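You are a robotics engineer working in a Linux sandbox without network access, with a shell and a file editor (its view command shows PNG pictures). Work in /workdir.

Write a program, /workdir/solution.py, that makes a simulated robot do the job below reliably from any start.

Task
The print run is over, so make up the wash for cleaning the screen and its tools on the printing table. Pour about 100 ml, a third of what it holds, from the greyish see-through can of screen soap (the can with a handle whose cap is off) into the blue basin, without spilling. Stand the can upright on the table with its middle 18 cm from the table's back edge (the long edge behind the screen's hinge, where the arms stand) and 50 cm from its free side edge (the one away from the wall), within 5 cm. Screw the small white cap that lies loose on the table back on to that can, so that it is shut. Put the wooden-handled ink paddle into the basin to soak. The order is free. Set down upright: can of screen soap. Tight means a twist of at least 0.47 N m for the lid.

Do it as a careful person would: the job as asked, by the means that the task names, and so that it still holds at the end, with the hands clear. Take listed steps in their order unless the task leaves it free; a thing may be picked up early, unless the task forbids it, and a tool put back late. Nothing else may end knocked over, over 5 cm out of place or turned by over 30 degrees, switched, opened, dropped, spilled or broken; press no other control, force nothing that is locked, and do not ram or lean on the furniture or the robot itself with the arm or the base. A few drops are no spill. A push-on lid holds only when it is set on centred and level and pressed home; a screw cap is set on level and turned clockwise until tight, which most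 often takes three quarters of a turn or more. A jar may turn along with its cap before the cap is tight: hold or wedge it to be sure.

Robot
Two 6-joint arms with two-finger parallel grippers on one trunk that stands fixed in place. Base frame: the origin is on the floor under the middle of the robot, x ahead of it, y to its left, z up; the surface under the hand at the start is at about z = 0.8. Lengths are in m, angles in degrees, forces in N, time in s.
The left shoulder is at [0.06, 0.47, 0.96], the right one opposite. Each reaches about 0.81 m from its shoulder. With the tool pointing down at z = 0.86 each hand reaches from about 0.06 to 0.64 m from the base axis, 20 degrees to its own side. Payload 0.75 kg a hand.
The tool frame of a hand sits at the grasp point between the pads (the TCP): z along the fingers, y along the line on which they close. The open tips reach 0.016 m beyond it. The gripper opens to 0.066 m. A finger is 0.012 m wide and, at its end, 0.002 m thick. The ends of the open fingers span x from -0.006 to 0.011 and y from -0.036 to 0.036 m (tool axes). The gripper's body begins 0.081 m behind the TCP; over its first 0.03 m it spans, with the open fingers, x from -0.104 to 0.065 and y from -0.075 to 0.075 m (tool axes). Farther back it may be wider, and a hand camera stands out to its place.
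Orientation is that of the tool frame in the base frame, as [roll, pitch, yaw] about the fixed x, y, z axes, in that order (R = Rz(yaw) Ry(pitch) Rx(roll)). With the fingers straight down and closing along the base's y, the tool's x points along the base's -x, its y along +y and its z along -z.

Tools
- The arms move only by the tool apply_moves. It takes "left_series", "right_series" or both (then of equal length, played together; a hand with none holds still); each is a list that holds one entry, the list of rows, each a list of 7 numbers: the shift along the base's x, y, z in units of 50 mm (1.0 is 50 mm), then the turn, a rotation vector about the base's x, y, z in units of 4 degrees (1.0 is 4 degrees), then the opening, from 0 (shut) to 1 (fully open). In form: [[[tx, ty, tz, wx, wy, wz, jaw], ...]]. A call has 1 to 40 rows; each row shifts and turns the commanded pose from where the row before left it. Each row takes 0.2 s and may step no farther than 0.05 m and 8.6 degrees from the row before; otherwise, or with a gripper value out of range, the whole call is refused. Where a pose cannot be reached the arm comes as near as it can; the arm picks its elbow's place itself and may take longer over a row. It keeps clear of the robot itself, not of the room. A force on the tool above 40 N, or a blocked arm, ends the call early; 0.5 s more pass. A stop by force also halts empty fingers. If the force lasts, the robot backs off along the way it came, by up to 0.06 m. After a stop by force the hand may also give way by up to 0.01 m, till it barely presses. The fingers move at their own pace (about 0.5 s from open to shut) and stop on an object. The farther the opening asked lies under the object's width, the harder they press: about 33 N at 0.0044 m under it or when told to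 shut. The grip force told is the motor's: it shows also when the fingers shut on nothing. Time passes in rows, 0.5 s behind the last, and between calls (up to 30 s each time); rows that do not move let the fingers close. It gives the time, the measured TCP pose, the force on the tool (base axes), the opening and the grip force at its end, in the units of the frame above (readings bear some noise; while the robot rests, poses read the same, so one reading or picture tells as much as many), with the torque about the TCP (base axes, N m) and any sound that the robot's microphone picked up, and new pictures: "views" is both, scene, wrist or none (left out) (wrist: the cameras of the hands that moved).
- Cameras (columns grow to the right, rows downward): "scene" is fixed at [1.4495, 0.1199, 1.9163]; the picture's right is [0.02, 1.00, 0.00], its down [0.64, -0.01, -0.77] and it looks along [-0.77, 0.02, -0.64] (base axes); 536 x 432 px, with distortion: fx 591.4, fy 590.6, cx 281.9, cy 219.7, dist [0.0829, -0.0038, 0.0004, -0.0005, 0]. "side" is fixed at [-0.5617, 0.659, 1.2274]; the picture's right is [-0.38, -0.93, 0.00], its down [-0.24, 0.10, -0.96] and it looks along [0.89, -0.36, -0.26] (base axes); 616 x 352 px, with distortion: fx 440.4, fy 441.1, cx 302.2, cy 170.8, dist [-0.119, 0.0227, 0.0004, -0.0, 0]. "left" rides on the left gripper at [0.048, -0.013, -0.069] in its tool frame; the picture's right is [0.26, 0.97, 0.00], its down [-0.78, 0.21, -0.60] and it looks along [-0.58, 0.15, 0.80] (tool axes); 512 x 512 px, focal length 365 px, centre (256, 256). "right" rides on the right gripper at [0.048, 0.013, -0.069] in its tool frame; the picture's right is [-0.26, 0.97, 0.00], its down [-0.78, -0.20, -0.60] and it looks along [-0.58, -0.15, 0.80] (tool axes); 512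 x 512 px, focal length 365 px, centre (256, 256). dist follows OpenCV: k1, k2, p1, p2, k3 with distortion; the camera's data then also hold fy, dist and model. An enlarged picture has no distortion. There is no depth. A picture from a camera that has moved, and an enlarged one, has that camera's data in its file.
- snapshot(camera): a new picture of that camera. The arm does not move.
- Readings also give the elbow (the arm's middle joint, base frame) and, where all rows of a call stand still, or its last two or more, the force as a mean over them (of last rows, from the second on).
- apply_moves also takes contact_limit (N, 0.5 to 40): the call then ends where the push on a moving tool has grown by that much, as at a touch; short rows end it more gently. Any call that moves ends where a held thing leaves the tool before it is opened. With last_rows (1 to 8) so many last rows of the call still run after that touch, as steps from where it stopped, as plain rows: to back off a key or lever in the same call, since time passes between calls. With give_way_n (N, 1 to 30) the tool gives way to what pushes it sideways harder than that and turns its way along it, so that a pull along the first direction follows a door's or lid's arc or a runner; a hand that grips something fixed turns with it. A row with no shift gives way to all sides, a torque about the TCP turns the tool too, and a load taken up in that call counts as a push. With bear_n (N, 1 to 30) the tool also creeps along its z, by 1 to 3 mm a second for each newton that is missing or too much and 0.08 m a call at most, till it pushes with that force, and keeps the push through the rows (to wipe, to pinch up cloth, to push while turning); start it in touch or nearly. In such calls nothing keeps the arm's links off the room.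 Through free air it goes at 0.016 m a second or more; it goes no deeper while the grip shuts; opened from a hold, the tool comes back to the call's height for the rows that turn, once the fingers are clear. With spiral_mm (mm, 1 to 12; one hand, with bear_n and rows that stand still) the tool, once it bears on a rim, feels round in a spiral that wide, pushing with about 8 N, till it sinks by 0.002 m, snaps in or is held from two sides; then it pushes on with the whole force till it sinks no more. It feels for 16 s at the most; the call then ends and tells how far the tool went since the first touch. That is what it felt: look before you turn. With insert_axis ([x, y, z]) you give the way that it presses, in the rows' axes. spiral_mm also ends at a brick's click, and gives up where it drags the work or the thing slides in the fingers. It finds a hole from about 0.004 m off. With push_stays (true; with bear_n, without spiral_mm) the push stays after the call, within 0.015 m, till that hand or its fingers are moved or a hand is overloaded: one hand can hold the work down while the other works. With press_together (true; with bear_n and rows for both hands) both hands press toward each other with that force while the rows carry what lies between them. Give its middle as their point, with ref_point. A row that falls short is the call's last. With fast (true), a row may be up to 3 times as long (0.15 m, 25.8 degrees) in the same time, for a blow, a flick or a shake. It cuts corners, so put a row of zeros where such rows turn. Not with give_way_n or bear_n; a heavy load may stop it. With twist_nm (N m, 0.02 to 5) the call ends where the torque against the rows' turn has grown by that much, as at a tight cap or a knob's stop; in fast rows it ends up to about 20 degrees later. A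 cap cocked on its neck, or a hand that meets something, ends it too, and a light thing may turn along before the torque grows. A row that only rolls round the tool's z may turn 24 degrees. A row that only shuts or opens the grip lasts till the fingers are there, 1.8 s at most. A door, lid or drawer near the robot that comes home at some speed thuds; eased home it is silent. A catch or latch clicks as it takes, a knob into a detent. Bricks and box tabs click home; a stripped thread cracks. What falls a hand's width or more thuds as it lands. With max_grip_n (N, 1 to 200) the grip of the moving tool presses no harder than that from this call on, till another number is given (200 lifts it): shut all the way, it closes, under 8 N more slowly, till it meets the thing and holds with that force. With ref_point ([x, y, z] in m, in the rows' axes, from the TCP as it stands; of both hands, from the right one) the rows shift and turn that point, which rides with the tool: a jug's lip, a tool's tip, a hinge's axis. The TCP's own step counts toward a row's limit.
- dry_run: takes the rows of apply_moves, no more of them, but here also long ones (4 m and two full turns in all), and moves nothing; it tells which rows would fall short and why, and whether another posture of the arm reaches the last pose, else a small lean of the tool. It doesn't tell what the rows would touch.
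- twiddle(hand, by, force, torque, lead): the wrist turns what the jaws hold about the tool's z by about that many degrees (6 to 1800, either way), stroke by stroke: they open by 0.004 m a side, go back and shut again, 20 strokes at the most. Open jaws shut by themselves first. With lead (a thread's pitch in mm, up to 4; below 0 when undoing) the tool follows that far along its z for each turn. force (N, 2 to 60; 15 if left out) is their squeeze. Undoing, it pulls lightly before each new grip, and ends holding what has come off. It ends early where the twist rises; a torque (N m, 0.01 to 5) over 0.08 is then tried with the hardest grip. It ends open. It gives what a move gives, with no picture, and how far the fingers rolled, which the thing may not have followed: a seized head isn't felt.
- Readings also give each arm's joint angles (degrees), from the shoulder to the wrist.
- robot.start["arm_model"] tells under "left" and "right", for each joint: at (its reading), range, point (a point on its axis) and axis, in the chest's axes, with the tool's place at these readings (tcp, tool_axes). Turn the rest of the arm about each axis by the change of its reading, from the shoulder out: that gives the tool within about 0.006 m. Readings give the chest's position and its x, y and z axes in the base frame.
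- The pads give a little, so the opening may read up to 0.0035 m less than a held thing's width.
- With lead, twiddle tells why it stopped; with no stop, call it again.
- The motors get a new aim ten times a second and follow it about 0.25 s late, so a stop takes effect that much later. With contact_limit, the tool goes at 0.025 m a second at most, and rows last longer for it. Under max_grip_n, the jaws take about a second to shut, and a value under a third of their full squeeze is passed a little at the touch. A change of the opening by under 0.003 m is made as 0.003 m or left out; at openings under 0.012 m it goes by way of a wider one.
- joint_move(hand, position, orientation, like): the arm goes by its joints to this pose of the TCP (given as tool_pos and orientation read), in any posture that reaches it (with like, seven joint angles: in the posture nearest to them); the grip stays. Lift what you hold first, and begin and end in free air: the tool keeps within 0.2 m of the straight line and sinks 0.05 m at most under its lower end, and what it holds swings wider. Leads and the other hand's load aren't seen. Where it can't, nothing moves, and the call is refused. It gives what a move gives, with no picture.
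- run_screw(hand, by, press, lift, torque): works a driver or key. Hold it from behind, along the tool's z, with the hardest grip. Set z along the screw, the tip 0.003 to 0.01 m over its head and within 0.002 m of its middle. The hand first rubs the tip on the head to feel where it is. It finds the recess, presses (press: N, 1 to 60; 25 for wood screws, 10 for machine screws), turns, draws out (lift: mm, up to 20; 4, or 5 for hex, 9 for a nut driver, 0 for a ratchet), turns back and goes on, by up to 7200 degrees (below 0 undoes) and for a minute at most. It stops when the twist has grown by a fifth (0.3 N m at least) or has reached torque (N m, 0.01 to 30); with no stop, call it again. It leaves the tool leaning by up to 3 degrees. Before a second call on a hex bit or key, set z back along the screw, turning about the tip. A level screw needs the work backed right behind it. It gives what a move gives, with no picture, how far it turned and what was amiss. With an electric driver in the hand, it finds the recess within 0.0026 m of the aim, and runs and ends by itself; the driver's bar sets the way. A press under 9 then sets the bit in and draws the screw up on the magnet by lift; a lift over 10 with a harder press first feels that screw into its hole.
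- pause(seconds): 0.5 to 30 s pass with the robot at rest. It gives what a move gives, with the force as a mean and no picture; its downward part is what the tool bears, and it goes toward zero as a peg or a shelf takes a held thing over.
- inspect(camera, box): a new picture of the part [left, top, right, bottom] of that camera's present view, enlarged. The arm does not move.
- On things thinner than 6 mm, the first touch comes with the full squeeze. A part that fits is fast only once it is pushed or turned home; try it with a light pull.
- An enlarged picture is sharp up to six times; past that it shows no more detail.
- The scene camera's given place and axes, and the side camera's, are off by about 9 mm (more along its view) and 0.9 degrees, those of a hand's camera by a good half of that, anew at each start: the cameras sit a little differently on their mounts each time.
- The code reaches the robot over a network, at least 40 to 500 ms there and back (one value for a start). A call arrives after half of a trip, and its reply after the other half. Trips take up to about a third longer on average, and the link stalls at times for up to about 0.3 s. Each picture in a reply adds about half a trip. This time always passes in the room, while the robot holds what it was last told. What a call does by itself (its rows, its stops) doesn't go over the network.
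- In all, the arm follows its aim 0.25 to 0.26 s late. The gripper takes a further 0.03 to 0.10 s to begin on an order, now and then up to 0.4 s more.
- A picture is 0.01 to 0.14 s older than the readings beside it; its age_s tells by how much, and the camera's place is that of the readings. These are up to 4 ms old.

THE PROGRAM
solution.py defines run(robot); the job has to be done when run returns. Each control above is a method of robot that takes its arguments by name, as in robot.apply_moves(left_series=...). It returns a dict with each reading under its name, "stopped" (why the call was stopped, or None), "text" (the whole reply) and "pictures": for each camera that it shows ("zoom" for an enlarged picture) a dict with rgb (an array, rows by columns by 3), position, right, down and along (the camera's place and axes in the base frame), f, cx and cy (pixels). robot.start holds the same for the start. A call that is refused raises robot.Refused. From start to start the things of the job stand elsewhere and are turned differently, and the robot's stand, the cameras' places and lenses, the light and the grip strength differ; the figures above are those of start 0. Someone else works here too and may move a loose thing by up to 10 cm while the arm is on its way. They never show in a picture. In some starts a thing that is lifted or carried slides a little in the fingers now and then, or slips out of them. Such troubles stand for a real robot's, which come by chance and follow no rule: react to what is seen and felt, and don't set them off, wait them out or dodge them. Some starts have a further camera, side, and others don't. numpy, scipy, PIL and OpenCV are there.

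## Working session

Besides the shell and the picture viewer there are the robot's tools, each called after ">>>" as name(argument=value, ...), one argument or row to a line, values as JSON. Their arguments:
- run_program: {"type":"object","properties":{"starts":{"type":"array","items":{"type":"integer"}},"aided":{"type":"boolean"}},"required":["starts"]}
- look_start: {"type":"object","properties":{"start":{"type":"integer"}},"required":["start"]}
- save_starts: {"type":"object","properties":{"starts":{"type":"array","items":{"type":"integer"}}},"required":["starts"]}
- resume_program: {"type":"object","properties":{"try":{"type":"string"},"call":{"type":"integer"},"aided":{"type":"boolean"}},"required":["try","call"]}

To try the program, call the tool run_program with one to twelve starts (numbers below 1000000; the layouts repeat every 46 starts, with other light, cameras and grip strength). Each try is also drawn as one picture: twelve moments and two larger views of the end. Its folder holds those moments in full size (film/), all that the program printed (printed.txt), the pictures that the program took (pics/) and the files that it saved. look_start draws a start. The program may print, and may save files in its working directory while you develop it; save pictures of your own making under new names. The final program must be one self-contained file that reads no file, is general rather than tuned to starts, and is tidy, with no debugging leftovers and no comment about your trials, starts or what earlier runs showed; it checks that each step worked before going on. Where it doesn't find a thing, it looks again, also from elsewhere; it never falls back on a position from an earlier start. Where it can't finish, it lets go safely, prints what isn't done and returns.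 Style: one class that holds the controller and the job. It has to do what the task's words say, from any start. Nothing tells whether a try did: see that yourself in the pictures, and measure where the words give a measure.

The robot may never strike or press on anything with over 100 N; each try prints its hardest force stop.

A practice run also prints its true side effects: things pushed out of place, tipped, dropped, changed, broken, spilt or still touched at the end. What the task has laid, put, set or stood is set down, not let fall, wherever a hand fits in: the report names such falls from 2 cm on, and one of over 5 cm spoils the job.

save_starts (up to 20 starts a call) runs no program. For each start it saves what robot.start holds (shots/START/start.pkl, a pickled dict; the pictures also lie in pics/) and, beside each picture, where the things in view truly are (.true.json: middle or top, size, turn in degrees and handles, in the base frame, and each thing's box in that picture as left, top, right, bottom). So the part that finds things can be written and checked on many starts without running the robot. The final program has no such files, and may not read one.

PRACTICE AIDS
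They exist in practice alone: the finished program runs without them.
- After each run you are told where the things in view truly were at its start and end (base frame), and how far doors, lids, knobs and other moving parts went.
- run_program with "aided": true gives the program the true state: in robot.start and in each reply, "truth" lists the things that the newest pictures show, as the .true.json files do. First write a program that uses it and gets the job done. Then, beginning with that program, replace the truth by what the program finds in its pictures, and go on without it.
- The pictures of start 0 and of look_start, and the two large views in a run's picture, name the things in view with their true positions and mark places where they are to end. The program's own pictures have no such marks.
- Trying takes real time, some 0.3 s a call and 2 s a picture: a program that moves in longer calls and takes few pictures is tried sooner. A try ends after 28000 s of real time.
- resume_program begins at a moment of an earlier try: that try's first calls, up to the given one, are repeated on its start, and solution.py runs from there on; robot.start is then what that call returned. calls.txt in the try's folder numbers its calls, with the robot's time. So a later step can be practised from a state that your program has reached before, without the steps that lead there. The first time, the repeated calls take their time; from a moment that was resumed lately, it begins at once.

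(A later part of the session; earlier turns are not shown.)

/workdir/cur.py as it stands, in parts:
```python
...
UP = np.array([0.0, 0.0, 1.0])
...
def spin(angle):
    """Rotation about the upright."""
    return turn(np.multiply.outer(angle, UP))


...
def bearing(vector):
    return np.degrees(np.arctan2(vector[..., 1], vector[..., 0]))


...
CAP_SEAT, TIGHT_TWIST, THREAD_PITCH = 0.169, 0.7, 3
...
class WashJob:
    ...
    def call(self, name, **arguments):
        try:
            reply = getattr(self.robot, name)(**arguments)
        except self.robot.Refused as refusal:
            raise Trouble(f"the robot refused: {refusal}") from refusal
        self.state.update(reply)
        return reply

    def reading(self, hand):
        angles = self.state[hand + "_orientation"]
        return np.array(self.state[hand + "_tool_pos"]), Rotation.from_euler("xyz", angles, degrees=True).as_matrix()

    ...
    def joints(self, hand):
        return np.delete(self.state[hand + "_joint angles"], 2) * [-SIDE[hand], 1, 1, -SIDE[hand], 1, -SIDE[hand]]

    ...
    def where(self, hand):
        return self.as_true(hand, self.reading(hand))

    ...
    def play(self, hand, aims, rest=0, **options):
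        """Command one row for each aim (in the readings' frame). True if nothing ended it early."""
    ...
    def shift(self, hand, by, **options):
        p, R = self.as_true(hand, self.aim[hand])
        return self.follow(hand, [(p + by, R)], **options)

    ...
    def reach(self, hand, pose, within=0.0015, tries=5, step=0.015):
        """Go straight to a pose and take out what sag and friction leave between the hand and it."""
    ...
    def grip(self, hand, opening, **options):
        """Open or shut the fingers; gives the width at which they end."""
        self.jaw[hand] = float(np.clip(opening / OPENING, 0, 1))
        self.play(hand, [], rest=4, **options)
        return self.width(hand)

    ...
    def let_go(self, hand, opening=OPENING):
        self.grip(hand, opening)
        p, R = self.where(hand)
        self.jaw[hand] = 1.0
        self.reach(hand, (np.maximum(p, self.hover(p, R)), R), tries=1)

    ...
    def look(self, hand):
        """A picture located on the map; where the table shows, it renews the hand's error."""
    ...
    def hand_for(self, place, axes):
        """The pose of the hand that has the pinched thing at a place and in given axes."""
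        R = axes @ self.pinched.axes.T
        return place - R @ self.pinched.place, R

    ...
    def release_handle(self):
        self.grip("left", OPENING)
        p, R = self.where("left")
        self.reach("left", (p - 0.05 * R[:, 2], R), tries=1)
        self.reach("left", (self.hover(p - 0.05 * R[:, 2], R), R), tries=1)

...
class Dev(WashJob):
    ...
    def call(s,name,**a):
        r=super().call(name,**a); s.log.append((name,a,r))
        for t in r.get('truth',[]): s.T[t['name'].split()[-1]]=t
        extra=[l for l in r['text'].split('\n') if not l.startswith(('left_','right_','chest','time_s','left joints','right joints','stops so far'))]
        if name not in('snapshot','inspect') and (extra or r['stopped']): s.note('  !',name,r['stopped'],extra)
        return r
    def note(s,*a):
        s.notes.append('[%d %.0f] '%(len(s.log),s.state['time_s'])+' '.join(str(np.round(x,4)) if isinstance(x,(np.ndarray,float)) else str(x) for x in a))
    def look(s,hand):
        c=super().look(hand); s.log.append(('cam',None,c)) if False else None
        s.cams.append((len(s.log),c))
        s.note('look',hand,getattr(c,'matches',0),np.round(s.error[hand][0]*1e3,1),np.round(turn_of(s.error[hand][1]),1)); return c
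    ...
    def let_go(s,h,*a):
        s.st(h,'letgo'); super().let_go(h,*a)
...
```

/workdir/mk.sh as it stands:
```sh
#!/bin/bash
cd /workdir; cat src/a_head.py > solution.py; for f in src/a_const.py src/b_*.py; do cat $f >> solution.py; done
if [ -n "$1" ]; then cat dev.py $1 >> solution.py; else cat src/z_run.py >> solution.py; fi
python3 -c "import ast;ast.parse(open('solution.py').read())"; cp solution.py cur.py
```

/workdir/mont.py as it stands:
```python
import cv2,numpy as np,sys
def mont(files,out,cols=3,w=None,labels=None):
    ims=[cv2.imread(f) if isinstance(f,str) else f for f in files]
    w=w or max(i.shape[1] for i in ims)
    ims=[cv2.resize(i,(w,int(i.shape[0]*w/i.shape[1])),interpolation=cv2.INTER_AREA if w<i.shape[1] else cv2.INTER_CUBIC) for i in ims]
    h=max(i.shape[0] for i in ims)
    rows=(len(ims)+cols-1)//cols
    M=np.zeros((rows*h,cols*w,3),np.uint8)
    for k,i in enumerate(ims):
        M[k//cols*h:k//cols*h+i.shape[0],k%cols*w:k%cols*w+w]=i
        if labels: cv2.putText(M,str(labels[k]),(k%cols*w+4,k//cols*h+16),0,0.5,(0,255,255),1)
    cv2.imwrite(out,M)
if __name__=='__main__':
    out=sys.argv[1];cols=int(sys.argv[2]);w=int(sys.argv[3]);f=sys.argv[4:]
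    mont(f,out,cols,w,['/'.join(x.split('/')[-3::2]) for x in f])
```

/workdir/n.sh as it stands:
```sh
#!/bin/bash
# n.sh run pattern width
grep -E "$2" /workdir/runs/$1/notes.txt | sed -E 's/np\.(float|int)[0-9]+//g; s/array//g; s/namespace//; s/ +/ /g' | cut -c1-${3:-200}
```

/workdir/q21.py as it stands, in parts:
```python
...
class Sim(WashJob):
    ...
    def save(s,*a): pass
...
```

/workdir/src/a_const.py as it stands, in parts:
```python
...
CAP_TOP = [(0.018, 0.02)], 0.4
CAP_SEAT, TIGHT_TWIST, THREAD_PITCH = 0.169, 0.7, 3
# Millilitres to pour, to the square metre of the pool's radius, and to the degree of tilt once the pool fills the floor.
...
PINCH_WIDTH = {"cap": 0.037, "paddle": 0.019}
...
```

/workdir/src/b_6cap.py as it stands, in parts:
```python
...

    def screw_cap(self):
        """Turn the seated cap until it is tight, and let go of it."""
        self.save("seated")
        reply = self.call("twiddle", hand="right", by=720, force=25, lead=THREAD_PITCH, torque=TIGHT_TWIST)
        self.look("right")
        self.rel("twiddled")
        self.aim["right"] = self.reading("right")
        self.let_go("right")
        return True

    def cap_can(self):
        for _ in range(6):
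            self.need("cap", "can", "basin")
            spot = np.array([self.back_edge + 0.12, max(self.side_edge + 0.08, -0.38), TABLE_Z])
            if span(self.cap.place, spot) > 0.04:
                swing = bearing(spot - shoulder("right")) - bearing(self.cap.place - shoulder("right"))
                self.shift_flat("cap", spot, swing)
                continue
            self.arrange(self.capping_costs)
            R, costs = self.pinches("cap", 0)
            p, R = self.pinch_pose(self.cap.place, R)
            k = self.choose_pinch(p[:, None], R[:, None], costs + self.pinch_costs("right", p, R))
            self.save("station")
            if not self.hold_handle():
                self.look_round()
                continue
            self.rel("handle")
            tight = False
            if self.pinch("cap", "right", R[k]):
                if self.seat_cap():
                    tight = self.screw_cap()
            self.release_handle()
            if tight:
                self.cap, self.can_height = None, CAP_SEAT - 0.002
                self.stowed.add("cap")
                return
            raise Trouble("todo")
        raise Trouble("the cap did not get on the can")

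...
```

View /workdir/v/a.png

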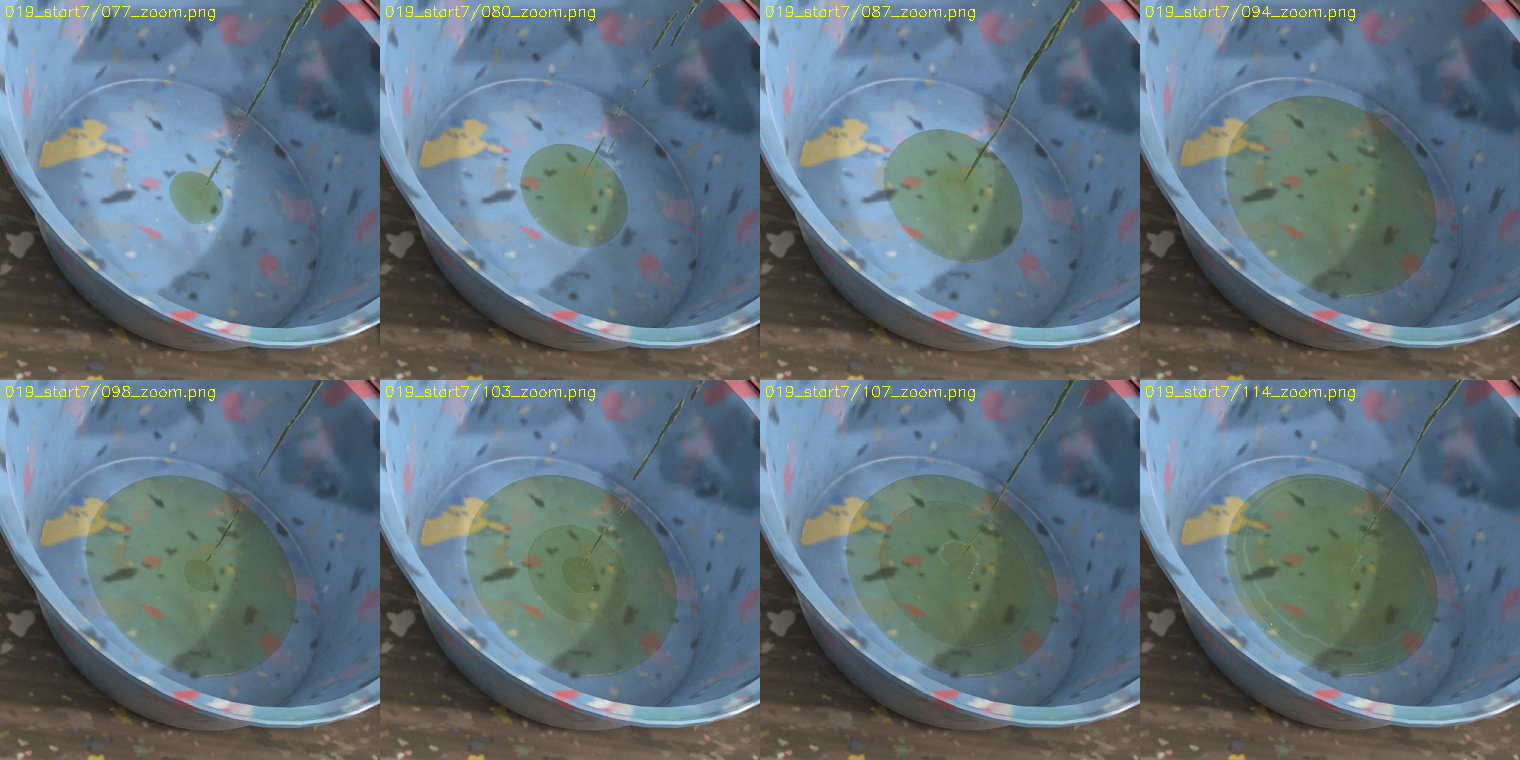

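```bash
cd /workdir && P=runs/019_start0/pics; F=$(ls $P/*zoom.png | tail -18); python3 mont.py v/a.png 6 260 $F; P=runs/019_start7/pics; F=$(ls $P/*zoom.png | tail -18); python3 mont.py v/b.png 6 260 $F; sed -n 61,97p runs/019_start7/calls.txt | tr '\n' ';'
```

```text
61 94.6 s inspect;62 95.8 s apply_moves;63 96.0 s inspect;64 97.8 s pause;65 98.1 s inspect;66 99.8 s pause;67 100.1 s inspect;68 101.9 s pause;69 102.1 s inspect;70 103.3 s apply_moves;71 103.6 s inspect;72 105.3 s pause;73 105.6 s inspect;74 107.4 s pause;75 107.6 s inspect;76 109.4 s pause;77 109.7 s inspect;78 111.4 s pause;79 111.7 s inspect;80 112.9 s apply_moves;81 113.1 s inspect;82 114.9 s pause;83 115.2 s inspect;84 116.3 s apply_moves;85 116.6 s inspect;86 118.4 s pause;87 118.6 s inspect;88 119.8 s apply_moves;89 120.1 s inspect;90 121.8 s pause;91 122.1 s inspect;92 123.3 s apply_moves;93 123.5 s inspect;94 125.3 s pause;95 125.6 s inspect;96 130.9 s apply_moves;97 135.7 s apply_moves;
```

View /workdir/v/a.png

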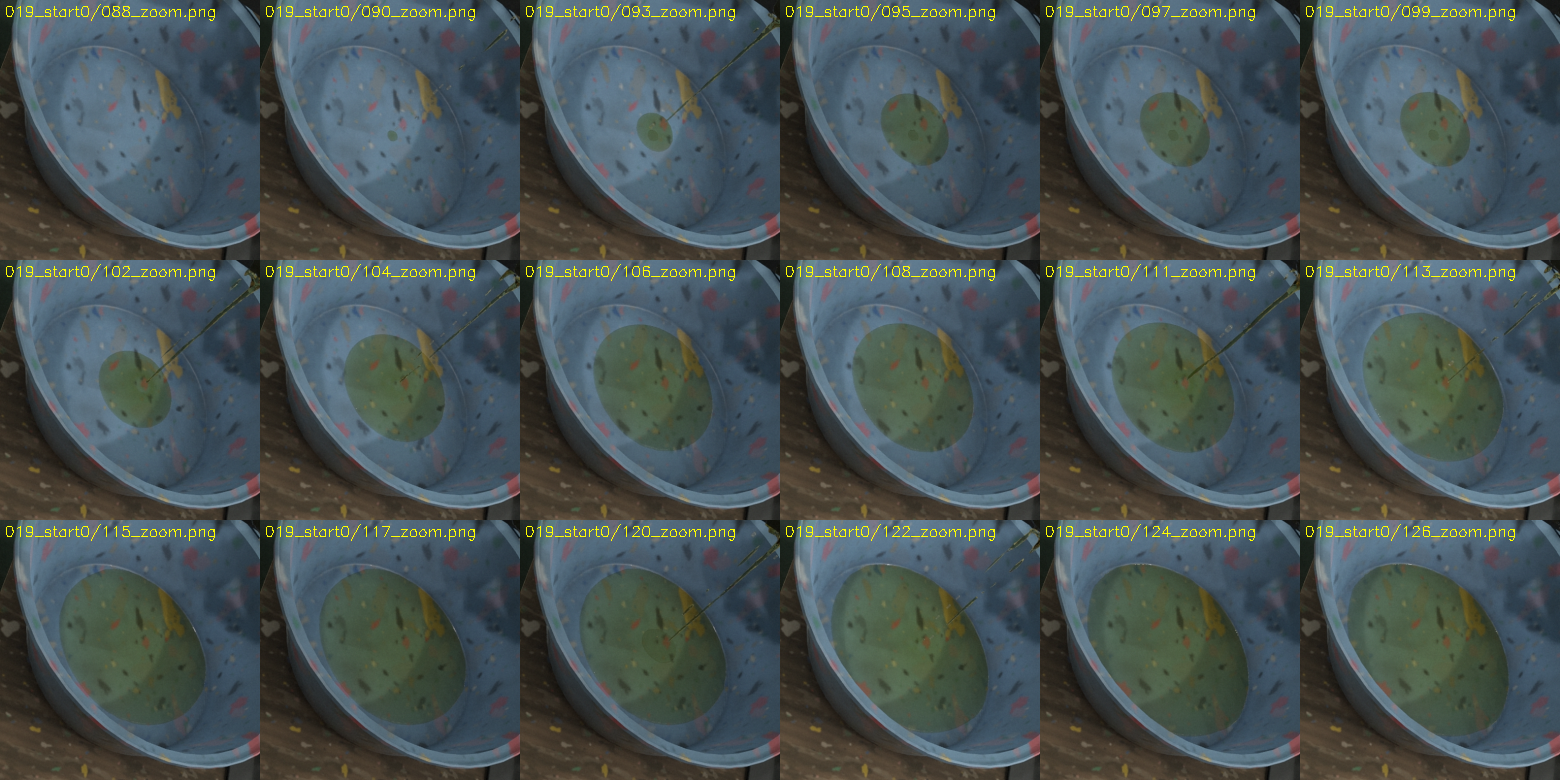

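View /workdir/v/b.png

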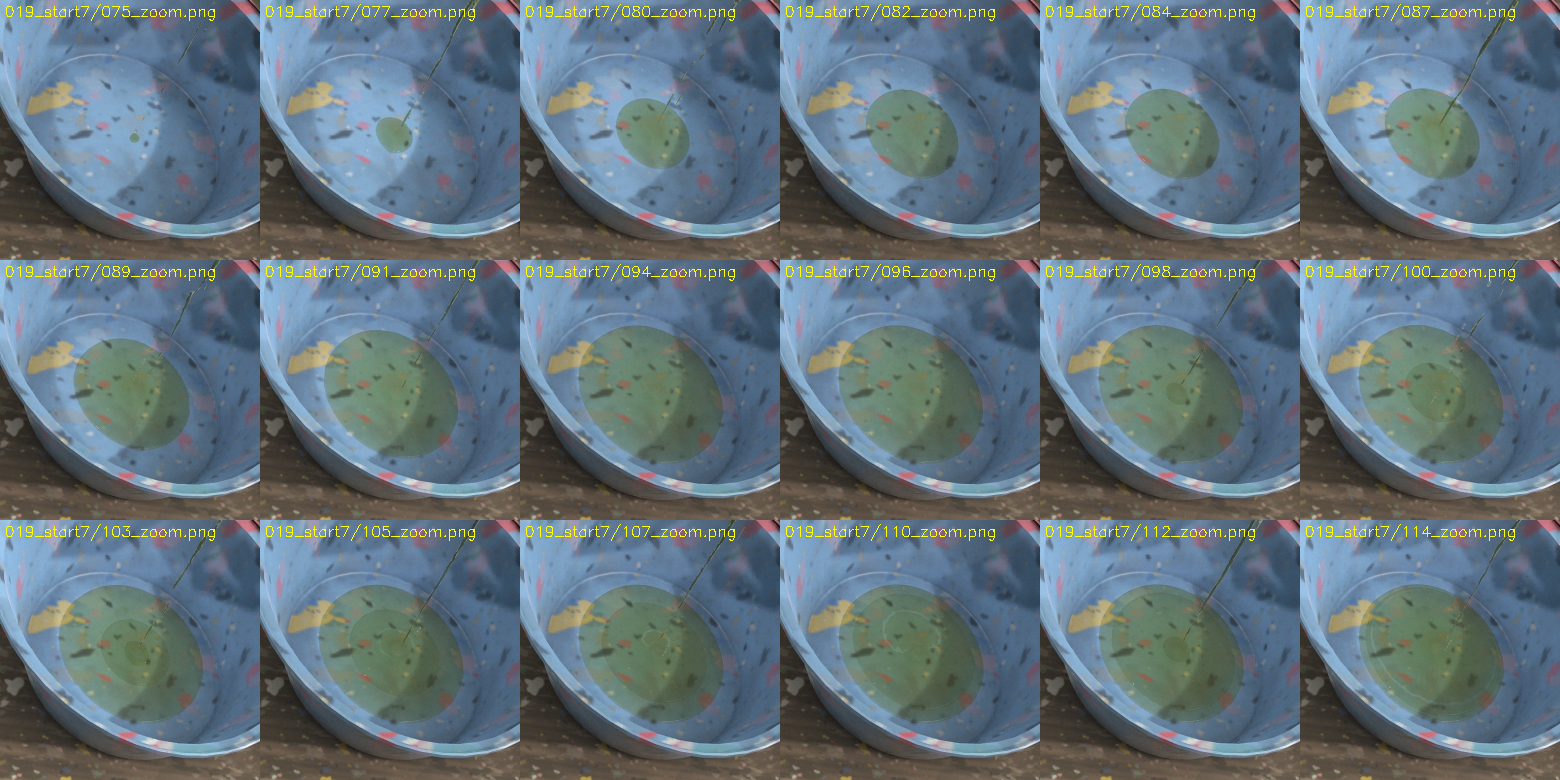

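```bash
cd /workdir && cat > e15.py <<'E'
def stroke(s,by,step,**o):
    p,R=s.aim['right']; c=s.pinched.place*[1,1,0]
    n=int(np.ceil(abs(by)/step))
    aims=[(p+R@(c-spin(a)@c)+R[:,2]*THREAD_PITCH*1e-3*a/360*(s.jaw['right']==0),R@spin(a)) for a in np.linspace(0,by,n+1)[1:]]
    r=s.play('right',aims,**o); s.call('snapshot',camera='right'); s.rel('stroke %d %s'%(by,r)); return r
def experiment(s):
    s.restore('019_start0','seated')
    s.call('snapshot',camera='right'); s.rel('start'); s.note(s.pinched.place, s.T['lid'])
    stroke(s,160-s.joints('right')[5],6,twist_nm=0.3)
    home=s.where('right')
    s.grip('right',0.05); s.rel('open')
    stroke(s,-320,8,rest=2)
    s.look('right')
    s.grip('right',0); s.rel('shut')
    stroke(s,320,6,twist_nm=0.3)
    stroke(s,40,1.5,twist_nm=0.7)
    s.call('pause',seconds=1); s.rel('p')
    stroke(s,30,1.5,twist_nm=0.7)
    s.note(s.T['lid'])
    s.let_go('right'); s.release_handle()
E
./mk.sh e15.py
```

```text
(no output)
```

>>> resume_program(
  try="019_start0",
  call=258,
  aided=true,
)

```text
start 0: the program ran to its end; ended at 504 s after 21 calls; force stops 0; side effects: ink paddle was let fall 3 cm into its place; picture: runs/020_start0/film.png
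truly, at the start (base frame, m): can of screen soap middle [0.466, 0.038, 0.881], turned 152.0 degrees; blue basin middle [0.418, 0.407, 0.856], turned -77.0 degrees; back strip of the printing table top [0.395, 0.18, 0.8], turned 90.0 degrees; ink paddle middle [0.322, 0.0, 0.806], turned -101.0 degrees; lid middle [0.42, -0.06, 0.808], turned 90.0 degrees
truly, at the end (base frame, m): can of screen soap middle [0.336, -0.075, 0.881], turned 94.0 degrees; blue basin middle [0.417, 0.408, 0.856], turned -77.0 degrees; back strip of the printing table top [0.395, 0.18, 0.8], turned 90.0 degrees; ink paddle middle [0.416, 0.406, 0.812], turned -59.0 degrees; lid middle [0.337, -0.089, 0.958], turned 77.0 degrees; roll of grey tape middle [0.572, -0.3, 0.812], turned 90.0 degrees; pink squeegee middle [0.681, -0.171, 0.81], turned -74.0 degrees
```

```bash
cd /workdir && ./n.sh 020_start0 '.' 330
```

```text
[1 452] REL start lid-axis [ 0.7 -0.6 162. ] tilt 0 can yaw 95.0 0 [ 0.3433 -0.0844 0.8 ] rel -107.0
[1 452] right p [ 0.3436 -0.0904 0.9723] lag [-0.2 0.1 -0.1] [0. 0. 0.] F [10.2, 13.2, 10.3] T [-0.5, 0.2, 0.05] w 0.0364 32.7 q [ 52 23 75 5 80 126]
[1 452] left p [ 0.3384 -0.0372 0.9354] lag [-2.1 0.4 -1.8] [1.7 0.6 0.5] F [0.7, 1.7, -0.7] T [-0.31, 0.1, -0.25] w 0.0161 32.6 q [ -51 27 108 -127 41 -36]
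[1 452] [ 0.001 -0.0002 0.0184] {'name': 'lid', 'centre': [0.344, -0.085, 0.962], 'size': [0.038, 0.038, 0.016], 'yaw': -12.0, 'tilt': 0, 'foot_top_z': [0.953, 0.97]}
[3 455] REL stroke 34 True lid-axis [ -0.3 -0.6 161. ] tilt 0 can yaw 95.0 0 [ 0.3443 -0.0844 0.8 ] rel -141.0
[3 455] right p [ 0.3427 -0.0906 0.9721] lag [-0.5 -0.1 -0. ] [-0.5 -0.6 0.3] F [2.8, 2.2, 1.1] T [-0.15, 0.1, 0.06] w 0.0364 32.4 q [ 52 23 75 4 80 160]
[3 455] left p [ 0.3385 -0.0372 0.9355] lag [-2. 0.4 -1.7] [1.8 0.5 0.6] F [-0.2, 1.3, -0.9] T [-0.34, 0.1, -0.25] w 0.0161 32.8 q [ -51 27 108 -127 40 -36]
[4 457] REL open lid-axis [ -0.3 -0.6 161. ] tilt 0 can yaw 95.0 0 [ 0.3443 -0.0844 0.8 ] rel -141.0
[4 457] right p [ 0.3431 -0.0909 0.972 ] lag [-0.1 -0.4 -0.1] [-0.5 -0.7 -0.2] F [1.1, -0.2, -1.0] T [0.09, 0.02, -0.01] w 0.0504 0.0 q [ 52 23 75 4 80 161]
[4 457] left p [ 0.3385 -0.0373 0.9355] lag [-2. 0.3 -1.7] [1.8 0.5 0.7] F [0.3, 1.2, -0.8] T [-0.25, 0.08, -0.17] w 0.0161 33.1 q [ -51 27 108 -127 40 -36]
[7 467] REL stroke -320 True lid-axis [ -0.3 -0.6 161. ] tilt 0 can yaw 95.0 0 [ 0.3443 -0.0844 0.8 ] rel -141.0
[7 467] right p [ 0.3421 -0.0895 0.9644] lag [-0.5 0.7 -7.8] [-2.4 -0.1 -0.4] F [6.6, 8.4, -0.7] T [0.05, 0.07, -0.01] w 0.0504 0.1 q [ 53 24 74 4 82 -158]
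[7 467] left p [ 0.3384 -0.0375 0.9355] lag [-2.1 0.1 -1.7] [1.9 0.5 0.6] F [0.5, 0.3, -1.1] T [-0.1, 0.01, -0.1] w 0.0161 32.6 q [ -51 27 108 -127 40 -36]
[8 467] look right 28 [ 5.7 -5.9 -1.6] [-3.3 -2.5 0. ]
[9 470] REL shut lid-axis [ -0.3 -0.6 161. ] tilt 0 can yaw 95.0 0 [ 0.3443 -0.0844 0.8 ] rel -141.0
[9 470] right p [ 0.3437 -0.0903 0.9652] lag [-0.2 0.3 -7.6] [-2.4 -0.3 -0.2] F [11.3, 14.0, 1.4] T [-0.35, 0.39, 0.02] w 0.0356 33.1 q [ 53 24 74 4 82 -159]
[9 470] left p [ 0.3385 -0.0375 0.9355] lag [-2. 0.1 -1.7] [1.9 0.5 0.6] F [-0.1, -0.4, 0.6] T [-0.04, 0.07, -0.04] w 0.0161 32.9 q [ -51 27 108 -127 40 -36]
[10 478] ! apply_moves stopped in row 39 (right hand): the torque grew by the amount asked; the commanded pose is now the measured one ['stopped in row 39 (right hand): the torque grew by the amount asked; the commanded pose is now the measured one']
[11 478] REL stroke 320 False lid-axis [ 2.5 1.4 160. ] tilt 2 can yaw 96.0 2 [ 0.3415 -0.0854 0.8 ] rel -2.0
[11 478] right p [ 0.3456 -0.0894 0.9645] lag [0. 0. 0.] [0. 0. 0.] F [-4.7, -4.6, -3.6] T [0.19, -0.08, -0.3] w 0.0356 33.2 q [51 24 74 6 81 60]
[11 478] left p [ 0.3373 -0.0378 0.9359] lag [-3.2 -0.2 -1.3] [2. 0.1 0.4] F [-0.8, -0.5, 0.4] T [0.17, -0.11, 0.2] w 0.0161 32.9 q [ -51 27 108 -127 40 -36]
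[12 485] ! apply_moves stopped in row 18 (right hand): the torque grew by the amount asked; the commanded pose is now the measured one ['stopped in row 18 (right hand): the torque grew by the amount asked; the commanded pose is now the measured one']
[13 485] REL stroke 40 False lid-axis [ 2.5 1.5 160. ] tilt 2 can yaw 88.0 2 [ 0.3375 -0.0845 0.8 ] rel -10.0
[13 485] right p [ 0.3414 -0.0879 0.9644] lag [0. 0. 0.] [0. 0. 0.] F [0.1, -0.4, -0.4] T [0.12, 0.04, 0.22] w 0.0359 32.6 q [52 24 74 6 82 79]
[13 485] left p [ 0.3386 -0.0369 0.9356] lag [-1.9 0.7 -1.6] [ 2. -0.3 0.4] F [-0.1, 2.7, -1.0] T [-0.4, 0.12, -0.37] w 0.0172 32.9 q [ -51 27 108 -127 40 -35]
[14 487] REL p lid-axis [ 2.5 1.5 160. ] tilt 2 can yaw 88.0 2 [ 0.3375 -0.0845 0.8 ] rel -10.0
[14 487] right p [ 0.3414 -0.0879 0.9643] lag [ 0. 0. -0.1] [-0. 0. 0.2] F [-0.6, -2.1, -1.2] T [0.22, -0.06, 0.18] w 0.0359 32.8 q [52 24 74 6 82 79]
[14 487] left p [ 0.3385 -0.037 0.9356] lag [-2. 0.6 -1.6] [ 2. -0.3 0.4] F [0.1, 2.9, -1.5] T [-0.34, 0.13, -0.36] w 0.0172 33.1 q [ -51 27 108 -127 40 -35]
[16 493] REL stroke 30 True lid-axis [ 2. 1.5 160. ] tilt 2 can yaw 86.0 2 [ 0.335 -0.0845 0.8 ] rel -18.0
[16 493] right p [ 0.3354 -0.0837 0.9643] lag [-5.7 4.6 0.2] [ 0.1 -0.2 2.8] F [-3.0, -0.2, -2.8] T [0.0, 0.09, 0.63] w 0.0354 32.8 q [ 53 24 74 6 82 107]
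[16 493] left p [ 0.3373 -0.0375 0.9359] lag [-3.2 0.1 -1.3] [ 2.2 -1.1 0.1] F [0.4, -2.1, -1.0] T [-0.04, -0.03, -0.48] w 0.0177 33.7 q [ -51 27 108 -127 40 -34]
[16 493] {'name': 'lid', 'centre': [0.337, -0.083, 0.96], 'size': [0.038, 0.038, 0.016], 'yaw': 68.0, 'tilt': 2, 'foot_top_z': [0.951, 0.969]}
[16 493] letgo right p [ 0.3354 -0.0837 0.9643] lag [-5.7 4.6 0.2] [ 0.1 -0.2 2.8] F [-3.0, -0.2, -2.8] T [0.0, 0.09, 0.63] w 0.0354 32.8 q [ 53 24 74 6 82 107]
```

```bash
cd /workdir && for r in runs/0{06,07,10,11,12,13,19}*; do echo -n "$r: "; grep -hoE "w 0\.0[0-9]+ [0-9.]+" $r/notes.txt | awk '$3>10{printf "%s ",$3}' | cut -c1-60; echo; done; ./n.sh 019_start0 'look right' | sed -n '1,100p' | tail -14
```

```text
runs/006_start0: 
runs/006_start19: 
runs/006_start43: 
runs/006_start7: 
runs/007_start45: 
runs/010_start30: 32.9 32.6 33.2 32.8 32.4 32.9 32.8 33.0 32.9 32.3 32.4 32.6 

runs/011_start14: 33.6 

runs/012_start13: 
runs/012_start14: 
runs/012_start30: 
runs/012_start34: 
runs/013_start100: 33.0 32.6 33.1 32.5 32.4 31.6 

runs/013_start105: 30.1 30.0 30.2 30.1 30.0 29.6 

runs/013_start135: 32.2 32.1 31.9 32.0 32.0 31.8 

runs/013_start14: 32.8 32.5 33.2 32.7 

runs/013_start95: 33.0 33.0 33.5 33.2 32.7 32.4 32.6 31.8 

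runs/013_start96: 33.0 33.0 33.2 32.9 32.9 33.1 

runs/019_start0: 33.2 33.8 33.9 31.3 33.6 33.0 33.0 33.1 32.7 32.6 32.9 32.7 

runs/019_start7: 32.8 30.1 33.0 32.5 33.1 33.0 32.7 32.8 32.9 33.0 33.3 32.8 

[227 393] look right 633 [-10.1 0.5 -12.6] [-4.7 -0. 3.3]
[238 416] look right 348 [ 2.2 -8.7 -0.3] [-5.6 -0.7 -0. ]
[240 420] look right 220 [ 0.4 -7.4 -1.5] [-4.9 -0.7 1.9]
[242 423] look right 97 [-0.3 -6.5 -1.1] [-4.3 -0.5 2.6]
[248 432] look right 271 [ 5.1 -5.1 -1. ] [-4.3 -2.5 -0.5]
[250 436] look right 262 [ 4.7 -4.9 -1.8] [-4.3 -2.6 -0.2]
[256 442] look right 264 [ 4.4 -5.4 -2.1] [-4.2 -2.6 -0.1]
[258 452] look right 268 [ 4.4 -5.5 -2.2] [-4.2 -2.6 0.1]
[260 482] look right 38 [ 4.5 -5.4 -2.8] [-3.8 -2.4 0.1]
[268 501] look right 348 [-14.6 5.3 -12. ] [-3.9 -0.1 4.2]
[270 504] look right 442 [-17.4 6.2 -9.1] [-3.1 0.3 5.1]
[275 510] look right 293 [-18.3 6.6 -7.6] [-2.5 0.5 5.5]
[285 526] look right 29 [-16.6 9. -12.6] [-3.5 -0.7 3.7]
[290 534] look right 500 [-12.3 8.8 -13.5] [-4. -0.6 3.1]grep: runs/006_start0/notes.txt: No such file or directory
grep: runs/006_start19/notes.txt: No such file or directory
grep: runs/006_start43/notes.txt: No such file or directory
grep: runs/006_start7/notes.txt: No such file or directory
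grep: runs/007_start45/notes.txt: No such file or directory
```

```bash
cd /workdir && python3 - <<'E'
import re
s=open('src/b_6cap.py').read()
a=s.index('    def screw_cap(self):'); b=s.index('    def cap_can(self):')
s=s[:a]+'''    def roll(self, by, step, rise=0.0, **options):
        """Roll the right hand about the cap's axis, clockwise from above. True if nothing ended it early."""
        (p, R), middle = self.aim["right"], self.pinched.place * [1, 1, 0]
        shares = np.linspace(0, 1, int(abs(by) / step) + 2)[1:]
        return self.play("right", [(p + R @ (middle - spin(share * by) @ middle) + share * rise * UP, R @ spin(share * by))
                                   for share in shares], **options)

    def regrip_cap(self, seat):
        """Let go of the cap, roll the wrist all the way back and take the cap again."""
        self.grip("right", 0.056)
        self.shift("right", 0.01 * UP)
        self.roll(-ROLL_END - self.joints("right")[5], 8, rest=1)
        R = self.where("right")[1]
        self.reach("right", self.hand_for(seat, spin(bearing((R @ self.pinched.axes)[:, 0]))))
        return abs(self.grip("right", 0) - PINCH_WIDTH["cap"]) < 0.004

    def screw_cap(self):
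        """Turn the seated cap down, and on until the fingers slip on it. True if the twist then tells that it is tight."""
        self.save("seated")
        p, R = self.where("right")
        seat, snug = p + R @ self.pinched.place - 0.002 * UP, False
        for _ in range(6):
            if self.joints("right")[5] > ROLL_END - 45 and not self.regrip_cap(seat):
                break
            self.rel("grip")
            if snug:
                self.roll(40, 1.5)
                twist = -np.dot(self.state["right_ft_torque"], self.reading("right")[1][:, 2])
                self.note("twist", twist); self.call("snapshot", camera="right"); self.rel("tight")
                if twist > TIGHT_TWIST:
                    return True
                snug = twist > SNUG_TWIST
            else:
                by = ROLL_END - self.joints("right")[5]
                snug = not self.roll(by, 6, -THREAD_PITCH * by / 360, twist_nm=SNUG_TWIST)
                self.call("snapshot", camera="right"); self.rel("stroke")
        return False

'''+s[b:]
open('src/b_6cap.py','w').write(s)
s=open('src/a_const.py').read()
s=s.replace('CAP_SEAT, TIGHT_TWIST, THREAD_PITCH = 0.169, 0.7, 3','CAP_SEAT, THREAD_PITCH, ROLL_END = 0.169, 0.003, 160\nSNUG_TWIST, TIGHT_TWIST = 0.3, 0.52')
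open('src/a_const.py','w').write(s)
E
cat > e15.py <<'E'
def experiment(s):
    s.restore('019_start%d'%(0 if s.reading('right')[0][1]>-0.14 else 7),'seated')
    s.call('snapshot',camera='right'); s.rel('start')
    s.note('RESULT',s.screw_cap())
    for k in range(3):
        s.roll(6,1.5); s.call('snapshot',camera='right'); s.rel('more')
    for k in range(12):
        s.roll(-4,1); s.call('snapshot',camera='right'); s.rel('undo')
    s.let_go('right'); s.release_handle()
E
./mk.sh e15.py
```

```text
(no output)
```

>>> resume_program(
  try="019_start0",
  call=258,
  aided=true,
)

```text
start 0: the program ran to its end; ended at 529 s after 47 calls; force stops 0; side effects: ink paddle was let fall 3 cm into its place; picture: runs/021_start0/film.png
truly, at the start (base frame, m): can of screen soap middle [0.466, 0.038, 0.881], turned 152.0 degrees; blue basin middle [0.418, 0.407, 0.856], turned -77.0 degrees; back strip of the printing table top [0.395, 0.18, 0.8], turned 90.0 degrees; ink paddle middle [0.322, 0.0, 0.806], turned -101.0 degrees; lid middle [0.42, -0.06, 0.808], turned 90.0 degrees
truly, at the end (base frame, m): can of screen soap middle [0.345, -0.066, 0.881], turned 98.0 degrees; blue basin middle [0.417, 0.408, 0.856], turned -77.0 degrees; back strip of the printing table top [0.395, 0.18, 0.8], turned 90.0 degrees; ink paddle middle [0.416, 0.406, 0.812], turned -59.0 degrees; lid middle [0.347, -0.081, 0.959], turned 86.0 degrees; roll of grey tape middle [0.572, -0.3, 0.812], turned 90.0 degrees; pink squeegee middle [0.681, -0.171, 0.81], turned -74.0 degrees
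```

```bash
cd /workdir && cat > rel.sh <<'E'
#!/bin/bash
# compact REL view
python3 - "$1" <<'P'
import sys,re
L=open('/workdir/runs/%s/notes.txt'%sys.argv[1]).read().split('\n')
for i,l in enumerate(L):
    l=re.sub(' +',' ',l)
    if 'REL' in l:
        r=re.sub(' +',' ',L[i+1]); t=re.sub(' +',' ',L[i+2])
        g=lambda s,k: re.search(k+r' (\[[^\]]*\])',s).group(1)
        print(l.replace('lid-axis','').replace('REL ',''),'| R z',g(r,'right p').split()[-1],'lag',g(r,'lag'),'F',g(r,'F'),'Tz',g(r,'T').split()[-1],'w',r.split(' w ')[1][:6],'q6',r.split()[-1],'| L Tz',g(t,'T').split()[-1],'w',t.split(' w ')[1][:6])
    elif re.search('twist|RESULT|Trace|Error|!',l): print(l[:140])
P
E
chmod +x rel.sh; ./rel.sh 021_start0
```

```text
[1 452] start  [ 0.7 -0.6 162. ] tilt 0 can yaw 95.0 0 [ 0.3433 -0.0844 0.8 ] rel -107.0 | R z 0.9724] lag [ 0.2 -0.2 0. ] F [8.8, 13.7, 9.2] Tz 0.06] w 0.0364 q6 126] | L Tz -0.24] w 0.0161
[7 468] grip  [ -0.3 0.4 162. ] tilt 0 can yaw 95.0 0 [ 0.3433 -0.0854 0.8 ] rel -107.0 | R z 0.9706] lag [ 0.6 1.1 -10.1] F [12.4, 17.1, 3.3] Tz 0.08] w 0.0364 q6 -159] | L Tz -0.13] w 0.0161
[9 479] ! apply_moves stopped in row 5 (right hand): the torque grew by the amount asked; the commanded pose is now the measured one ['stopp
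[10 479] stroke  [ 2. -3.5 160. ] tilt 3 can yaw 94.0 3 [ 0.341 -0.0825 0.8 ] rel -4.0 | R z 0.9698] lag [0. 0. 0.] F [-2.8, -3.0, -2.2] Tz -0.07] w 0.0364 q6 97] | L Tz -0.19] w 0.0164
[10 479] grip  [ 2. -3.5 160. ] tilt 3 can yaw 94.0 3 [ 0.341 -0.0825 0.8 ] rel -4.0 | R z 0.9698] lag [0. 0. 0.] F [-2.8, -3.0, -2.2] Tz -0.07] w 0.0364 q6 97] | L Tz -0.19] w 0.0164
[11 486] twist 0.9713
[12 486] tight  [ 1. -3.5 160. ] tilt 3 can yaw 86.0 3 [ 0.338 -0.0805 0.8 ] rel -13.0 | R z 0.9694] lag [-3.2 1.1 -0.4] F [-3.8, -2.7, -2.0] Tz 0.97] w 0.0356 q6 134] | L Tz -0.83] w 0.0177
[12 486] RESULT True
[14 488] more  [ 1. -3.5 160. ] tilt 3 can yaw 86.0 3 [ 0.338 -0.0805 0.8 ] rel -18.0 | R z 0.9695] lag [-3.6 1.6 -0.3] F [-7.2, -6.0, -5.0] Tz 1.02] w 0.0359 q6 140] | L Tz -0.44] w 0.0177
[16 490] more  [ 1.3 -3.6 161. ] tilt 3 can yaw 85.0 3 [ 0.3357 -0.0814 0.8 ] rel -17.0 | R z 0.9701] lag [-5.2 2.7 0.3] F [-7.6, -5.6, -2.8] Tz 0.99] w 0.0361 q6 146] | L Tz -0.57] w 0.0177
[18 492] more  [ 1. -3.5 161. ] tilt 3 can yaw 86.0 3 [ 0.335 -0.0825 0.8 ] rel -18.0 | R z 0.9703] lag [-5.9 4. 0.5] F [-6.2, -3.8, -3.3] Tz 0.64] w 0.0359 q6 153] | L Tz -0.54] w 0.0177
[20 494] undo  [ 0.5 -3.5 161. ] tilt 3 can yaw 88.0 3 [ 0.3365 -0.0825 0.8 ] rel -18.0 | R z 0.9703] lag [-4.2 3.5 0.5] F [0.0, 4.5, 1.9] Tz 0.34] w 0.0359 q6 151] | L Tz -0.42] w 0.0172
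[22 496] undo  [ 0.7 -3.5 161. ] tilt 3 can yaw 91.0 3 [ 0.3383 -0.0835 0.8 ] rel -17.0 | R z 0.9704] lag [-3.1 2.5 0.6] F [-4.6, -1.6, -2.0] Tz 0.14] w 0.0359 q6 147] | L Tz -0.24] w 0.0164
[24 498] undo  [ -0. -3.5 161. ] tilt 3 can yaw 94.0 3 [ 0.34 -0.0845 0.8 ] rel -17.0 | R z 0.9702] lag [-1.9 2.1 0.4] F [-3.9, -1.3, -2.1] Tz -0.04] w 0.0359 q6 144] | L Tz -0.06] w 0.0161
[26 501] undo  [ 0.2 -3.6 160. ] tilt 3 can yaw 97.0 3 [ 0.3418 -0.0844 0.8 ] rel -17.0 | R z 0.9699] lag [-0.4 1.8 0.1] F [-3.6, -1.3, -2.7] Tz -0.36] w 0.0359 q6 141] | L Tz 0.16] w 0.0161
[28 503] undo  [ 0.7 -4.7 160. ] tilt 3 can yaw 99.0 3 [ 0.3433 -0.0843 0.8 ] rel -17.0 | R z ] lag [1.1 1.4 0.2] F [-5.5, -4.0, -3.7] Tz -0.6] w 0.0359 q6 138] | L Tz 0.36] w 0.0161
[30 505] undo  [ 0.2 -4.8 160. ] tilt 3 can yaw 101.0 3 [ 0.3438 -0.0842 0.8 ] rel -17.0 | R z 0.9701] lag [1.1 2. 0.3] F [10.6, 15.8, 8.0] Tz -0.71] w 0.0359 q6 134] | L Tz 0.41] w 0.0164
[32 507] undo  [ 1. -4.8 160. ] tilt 3 can yaw 102.0 3 [ 0.344 -0.0842 0.8 ] rel -16.0 | R z 0.9702] lag [1.3 2.5 0.4] F [4.7, 9.5, 2.7] Tz -0.68] w 0.0356 q6 130] | L Tz 0.47] w 0.0169
[34 510] undo  [ 0.7 -3.9 160. ] tilt 3 can yaw 103.0 3 [ 0.3443 -0.0851 0.8 ] rel -17.0 | R z 0.9702] lag [0.7 2.9 0.4] F [2.8, 8.9, 2.9] Tz -0.8] w 0.0351 q6 126] | L Tz 0.48] w 0.0169
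[36 512] undo  [ 0.5 -3.9 160. ] tilt 3 can yaw 104.0 3 [ 0.3445 -0.0851 0.8 ] rel -17.0 | R z 0.9702] lag [0.3 3.4 0.4] F [0.8, 6.1, -1.3] Tz -0.88] w 0.0351 q6 123] | L Tz 0.51] w 0.0169
[38 514] undo  [ 0.5 -4.9 160. ] tilt 3 can yaw 104.0 3 [ 0.3445 -0.0851 0.8 ] rel -17.0 | R z 0.9705] lag [-0.9 4. 0.7] F [2.5, 6.8, -0.8] Tz -0.72] w 0.0348 q6 118] | L Tz 0.41] w 0.0172
[40 516] undo  [ 1.2 -5. 160. ] tilt 3 can yaw 105.0 3 [ 0.3448 -0.085 0.8 ] rel -15.0 | R z 0.9706] lag [-0.7 3.8 0.8] F [0.6, 4.8, -0.7] Tz -0.98] w 0.0348 q6 115] | L Tz 0.55] w 0.0174
[42 518] undo  [ 1.2 -5. 160. ] tilt 3 can yaw 105.0 3 [ 0.3448 -0.085 0.8 ] rel -11.0 | R z 0.9707] lag [-0.6 3.6 0.9] F [-1.9, 4.0, -2.1] Tz -0.98] w 0.0348 q6 111] | L Tz 0.61] w 0.0174
```

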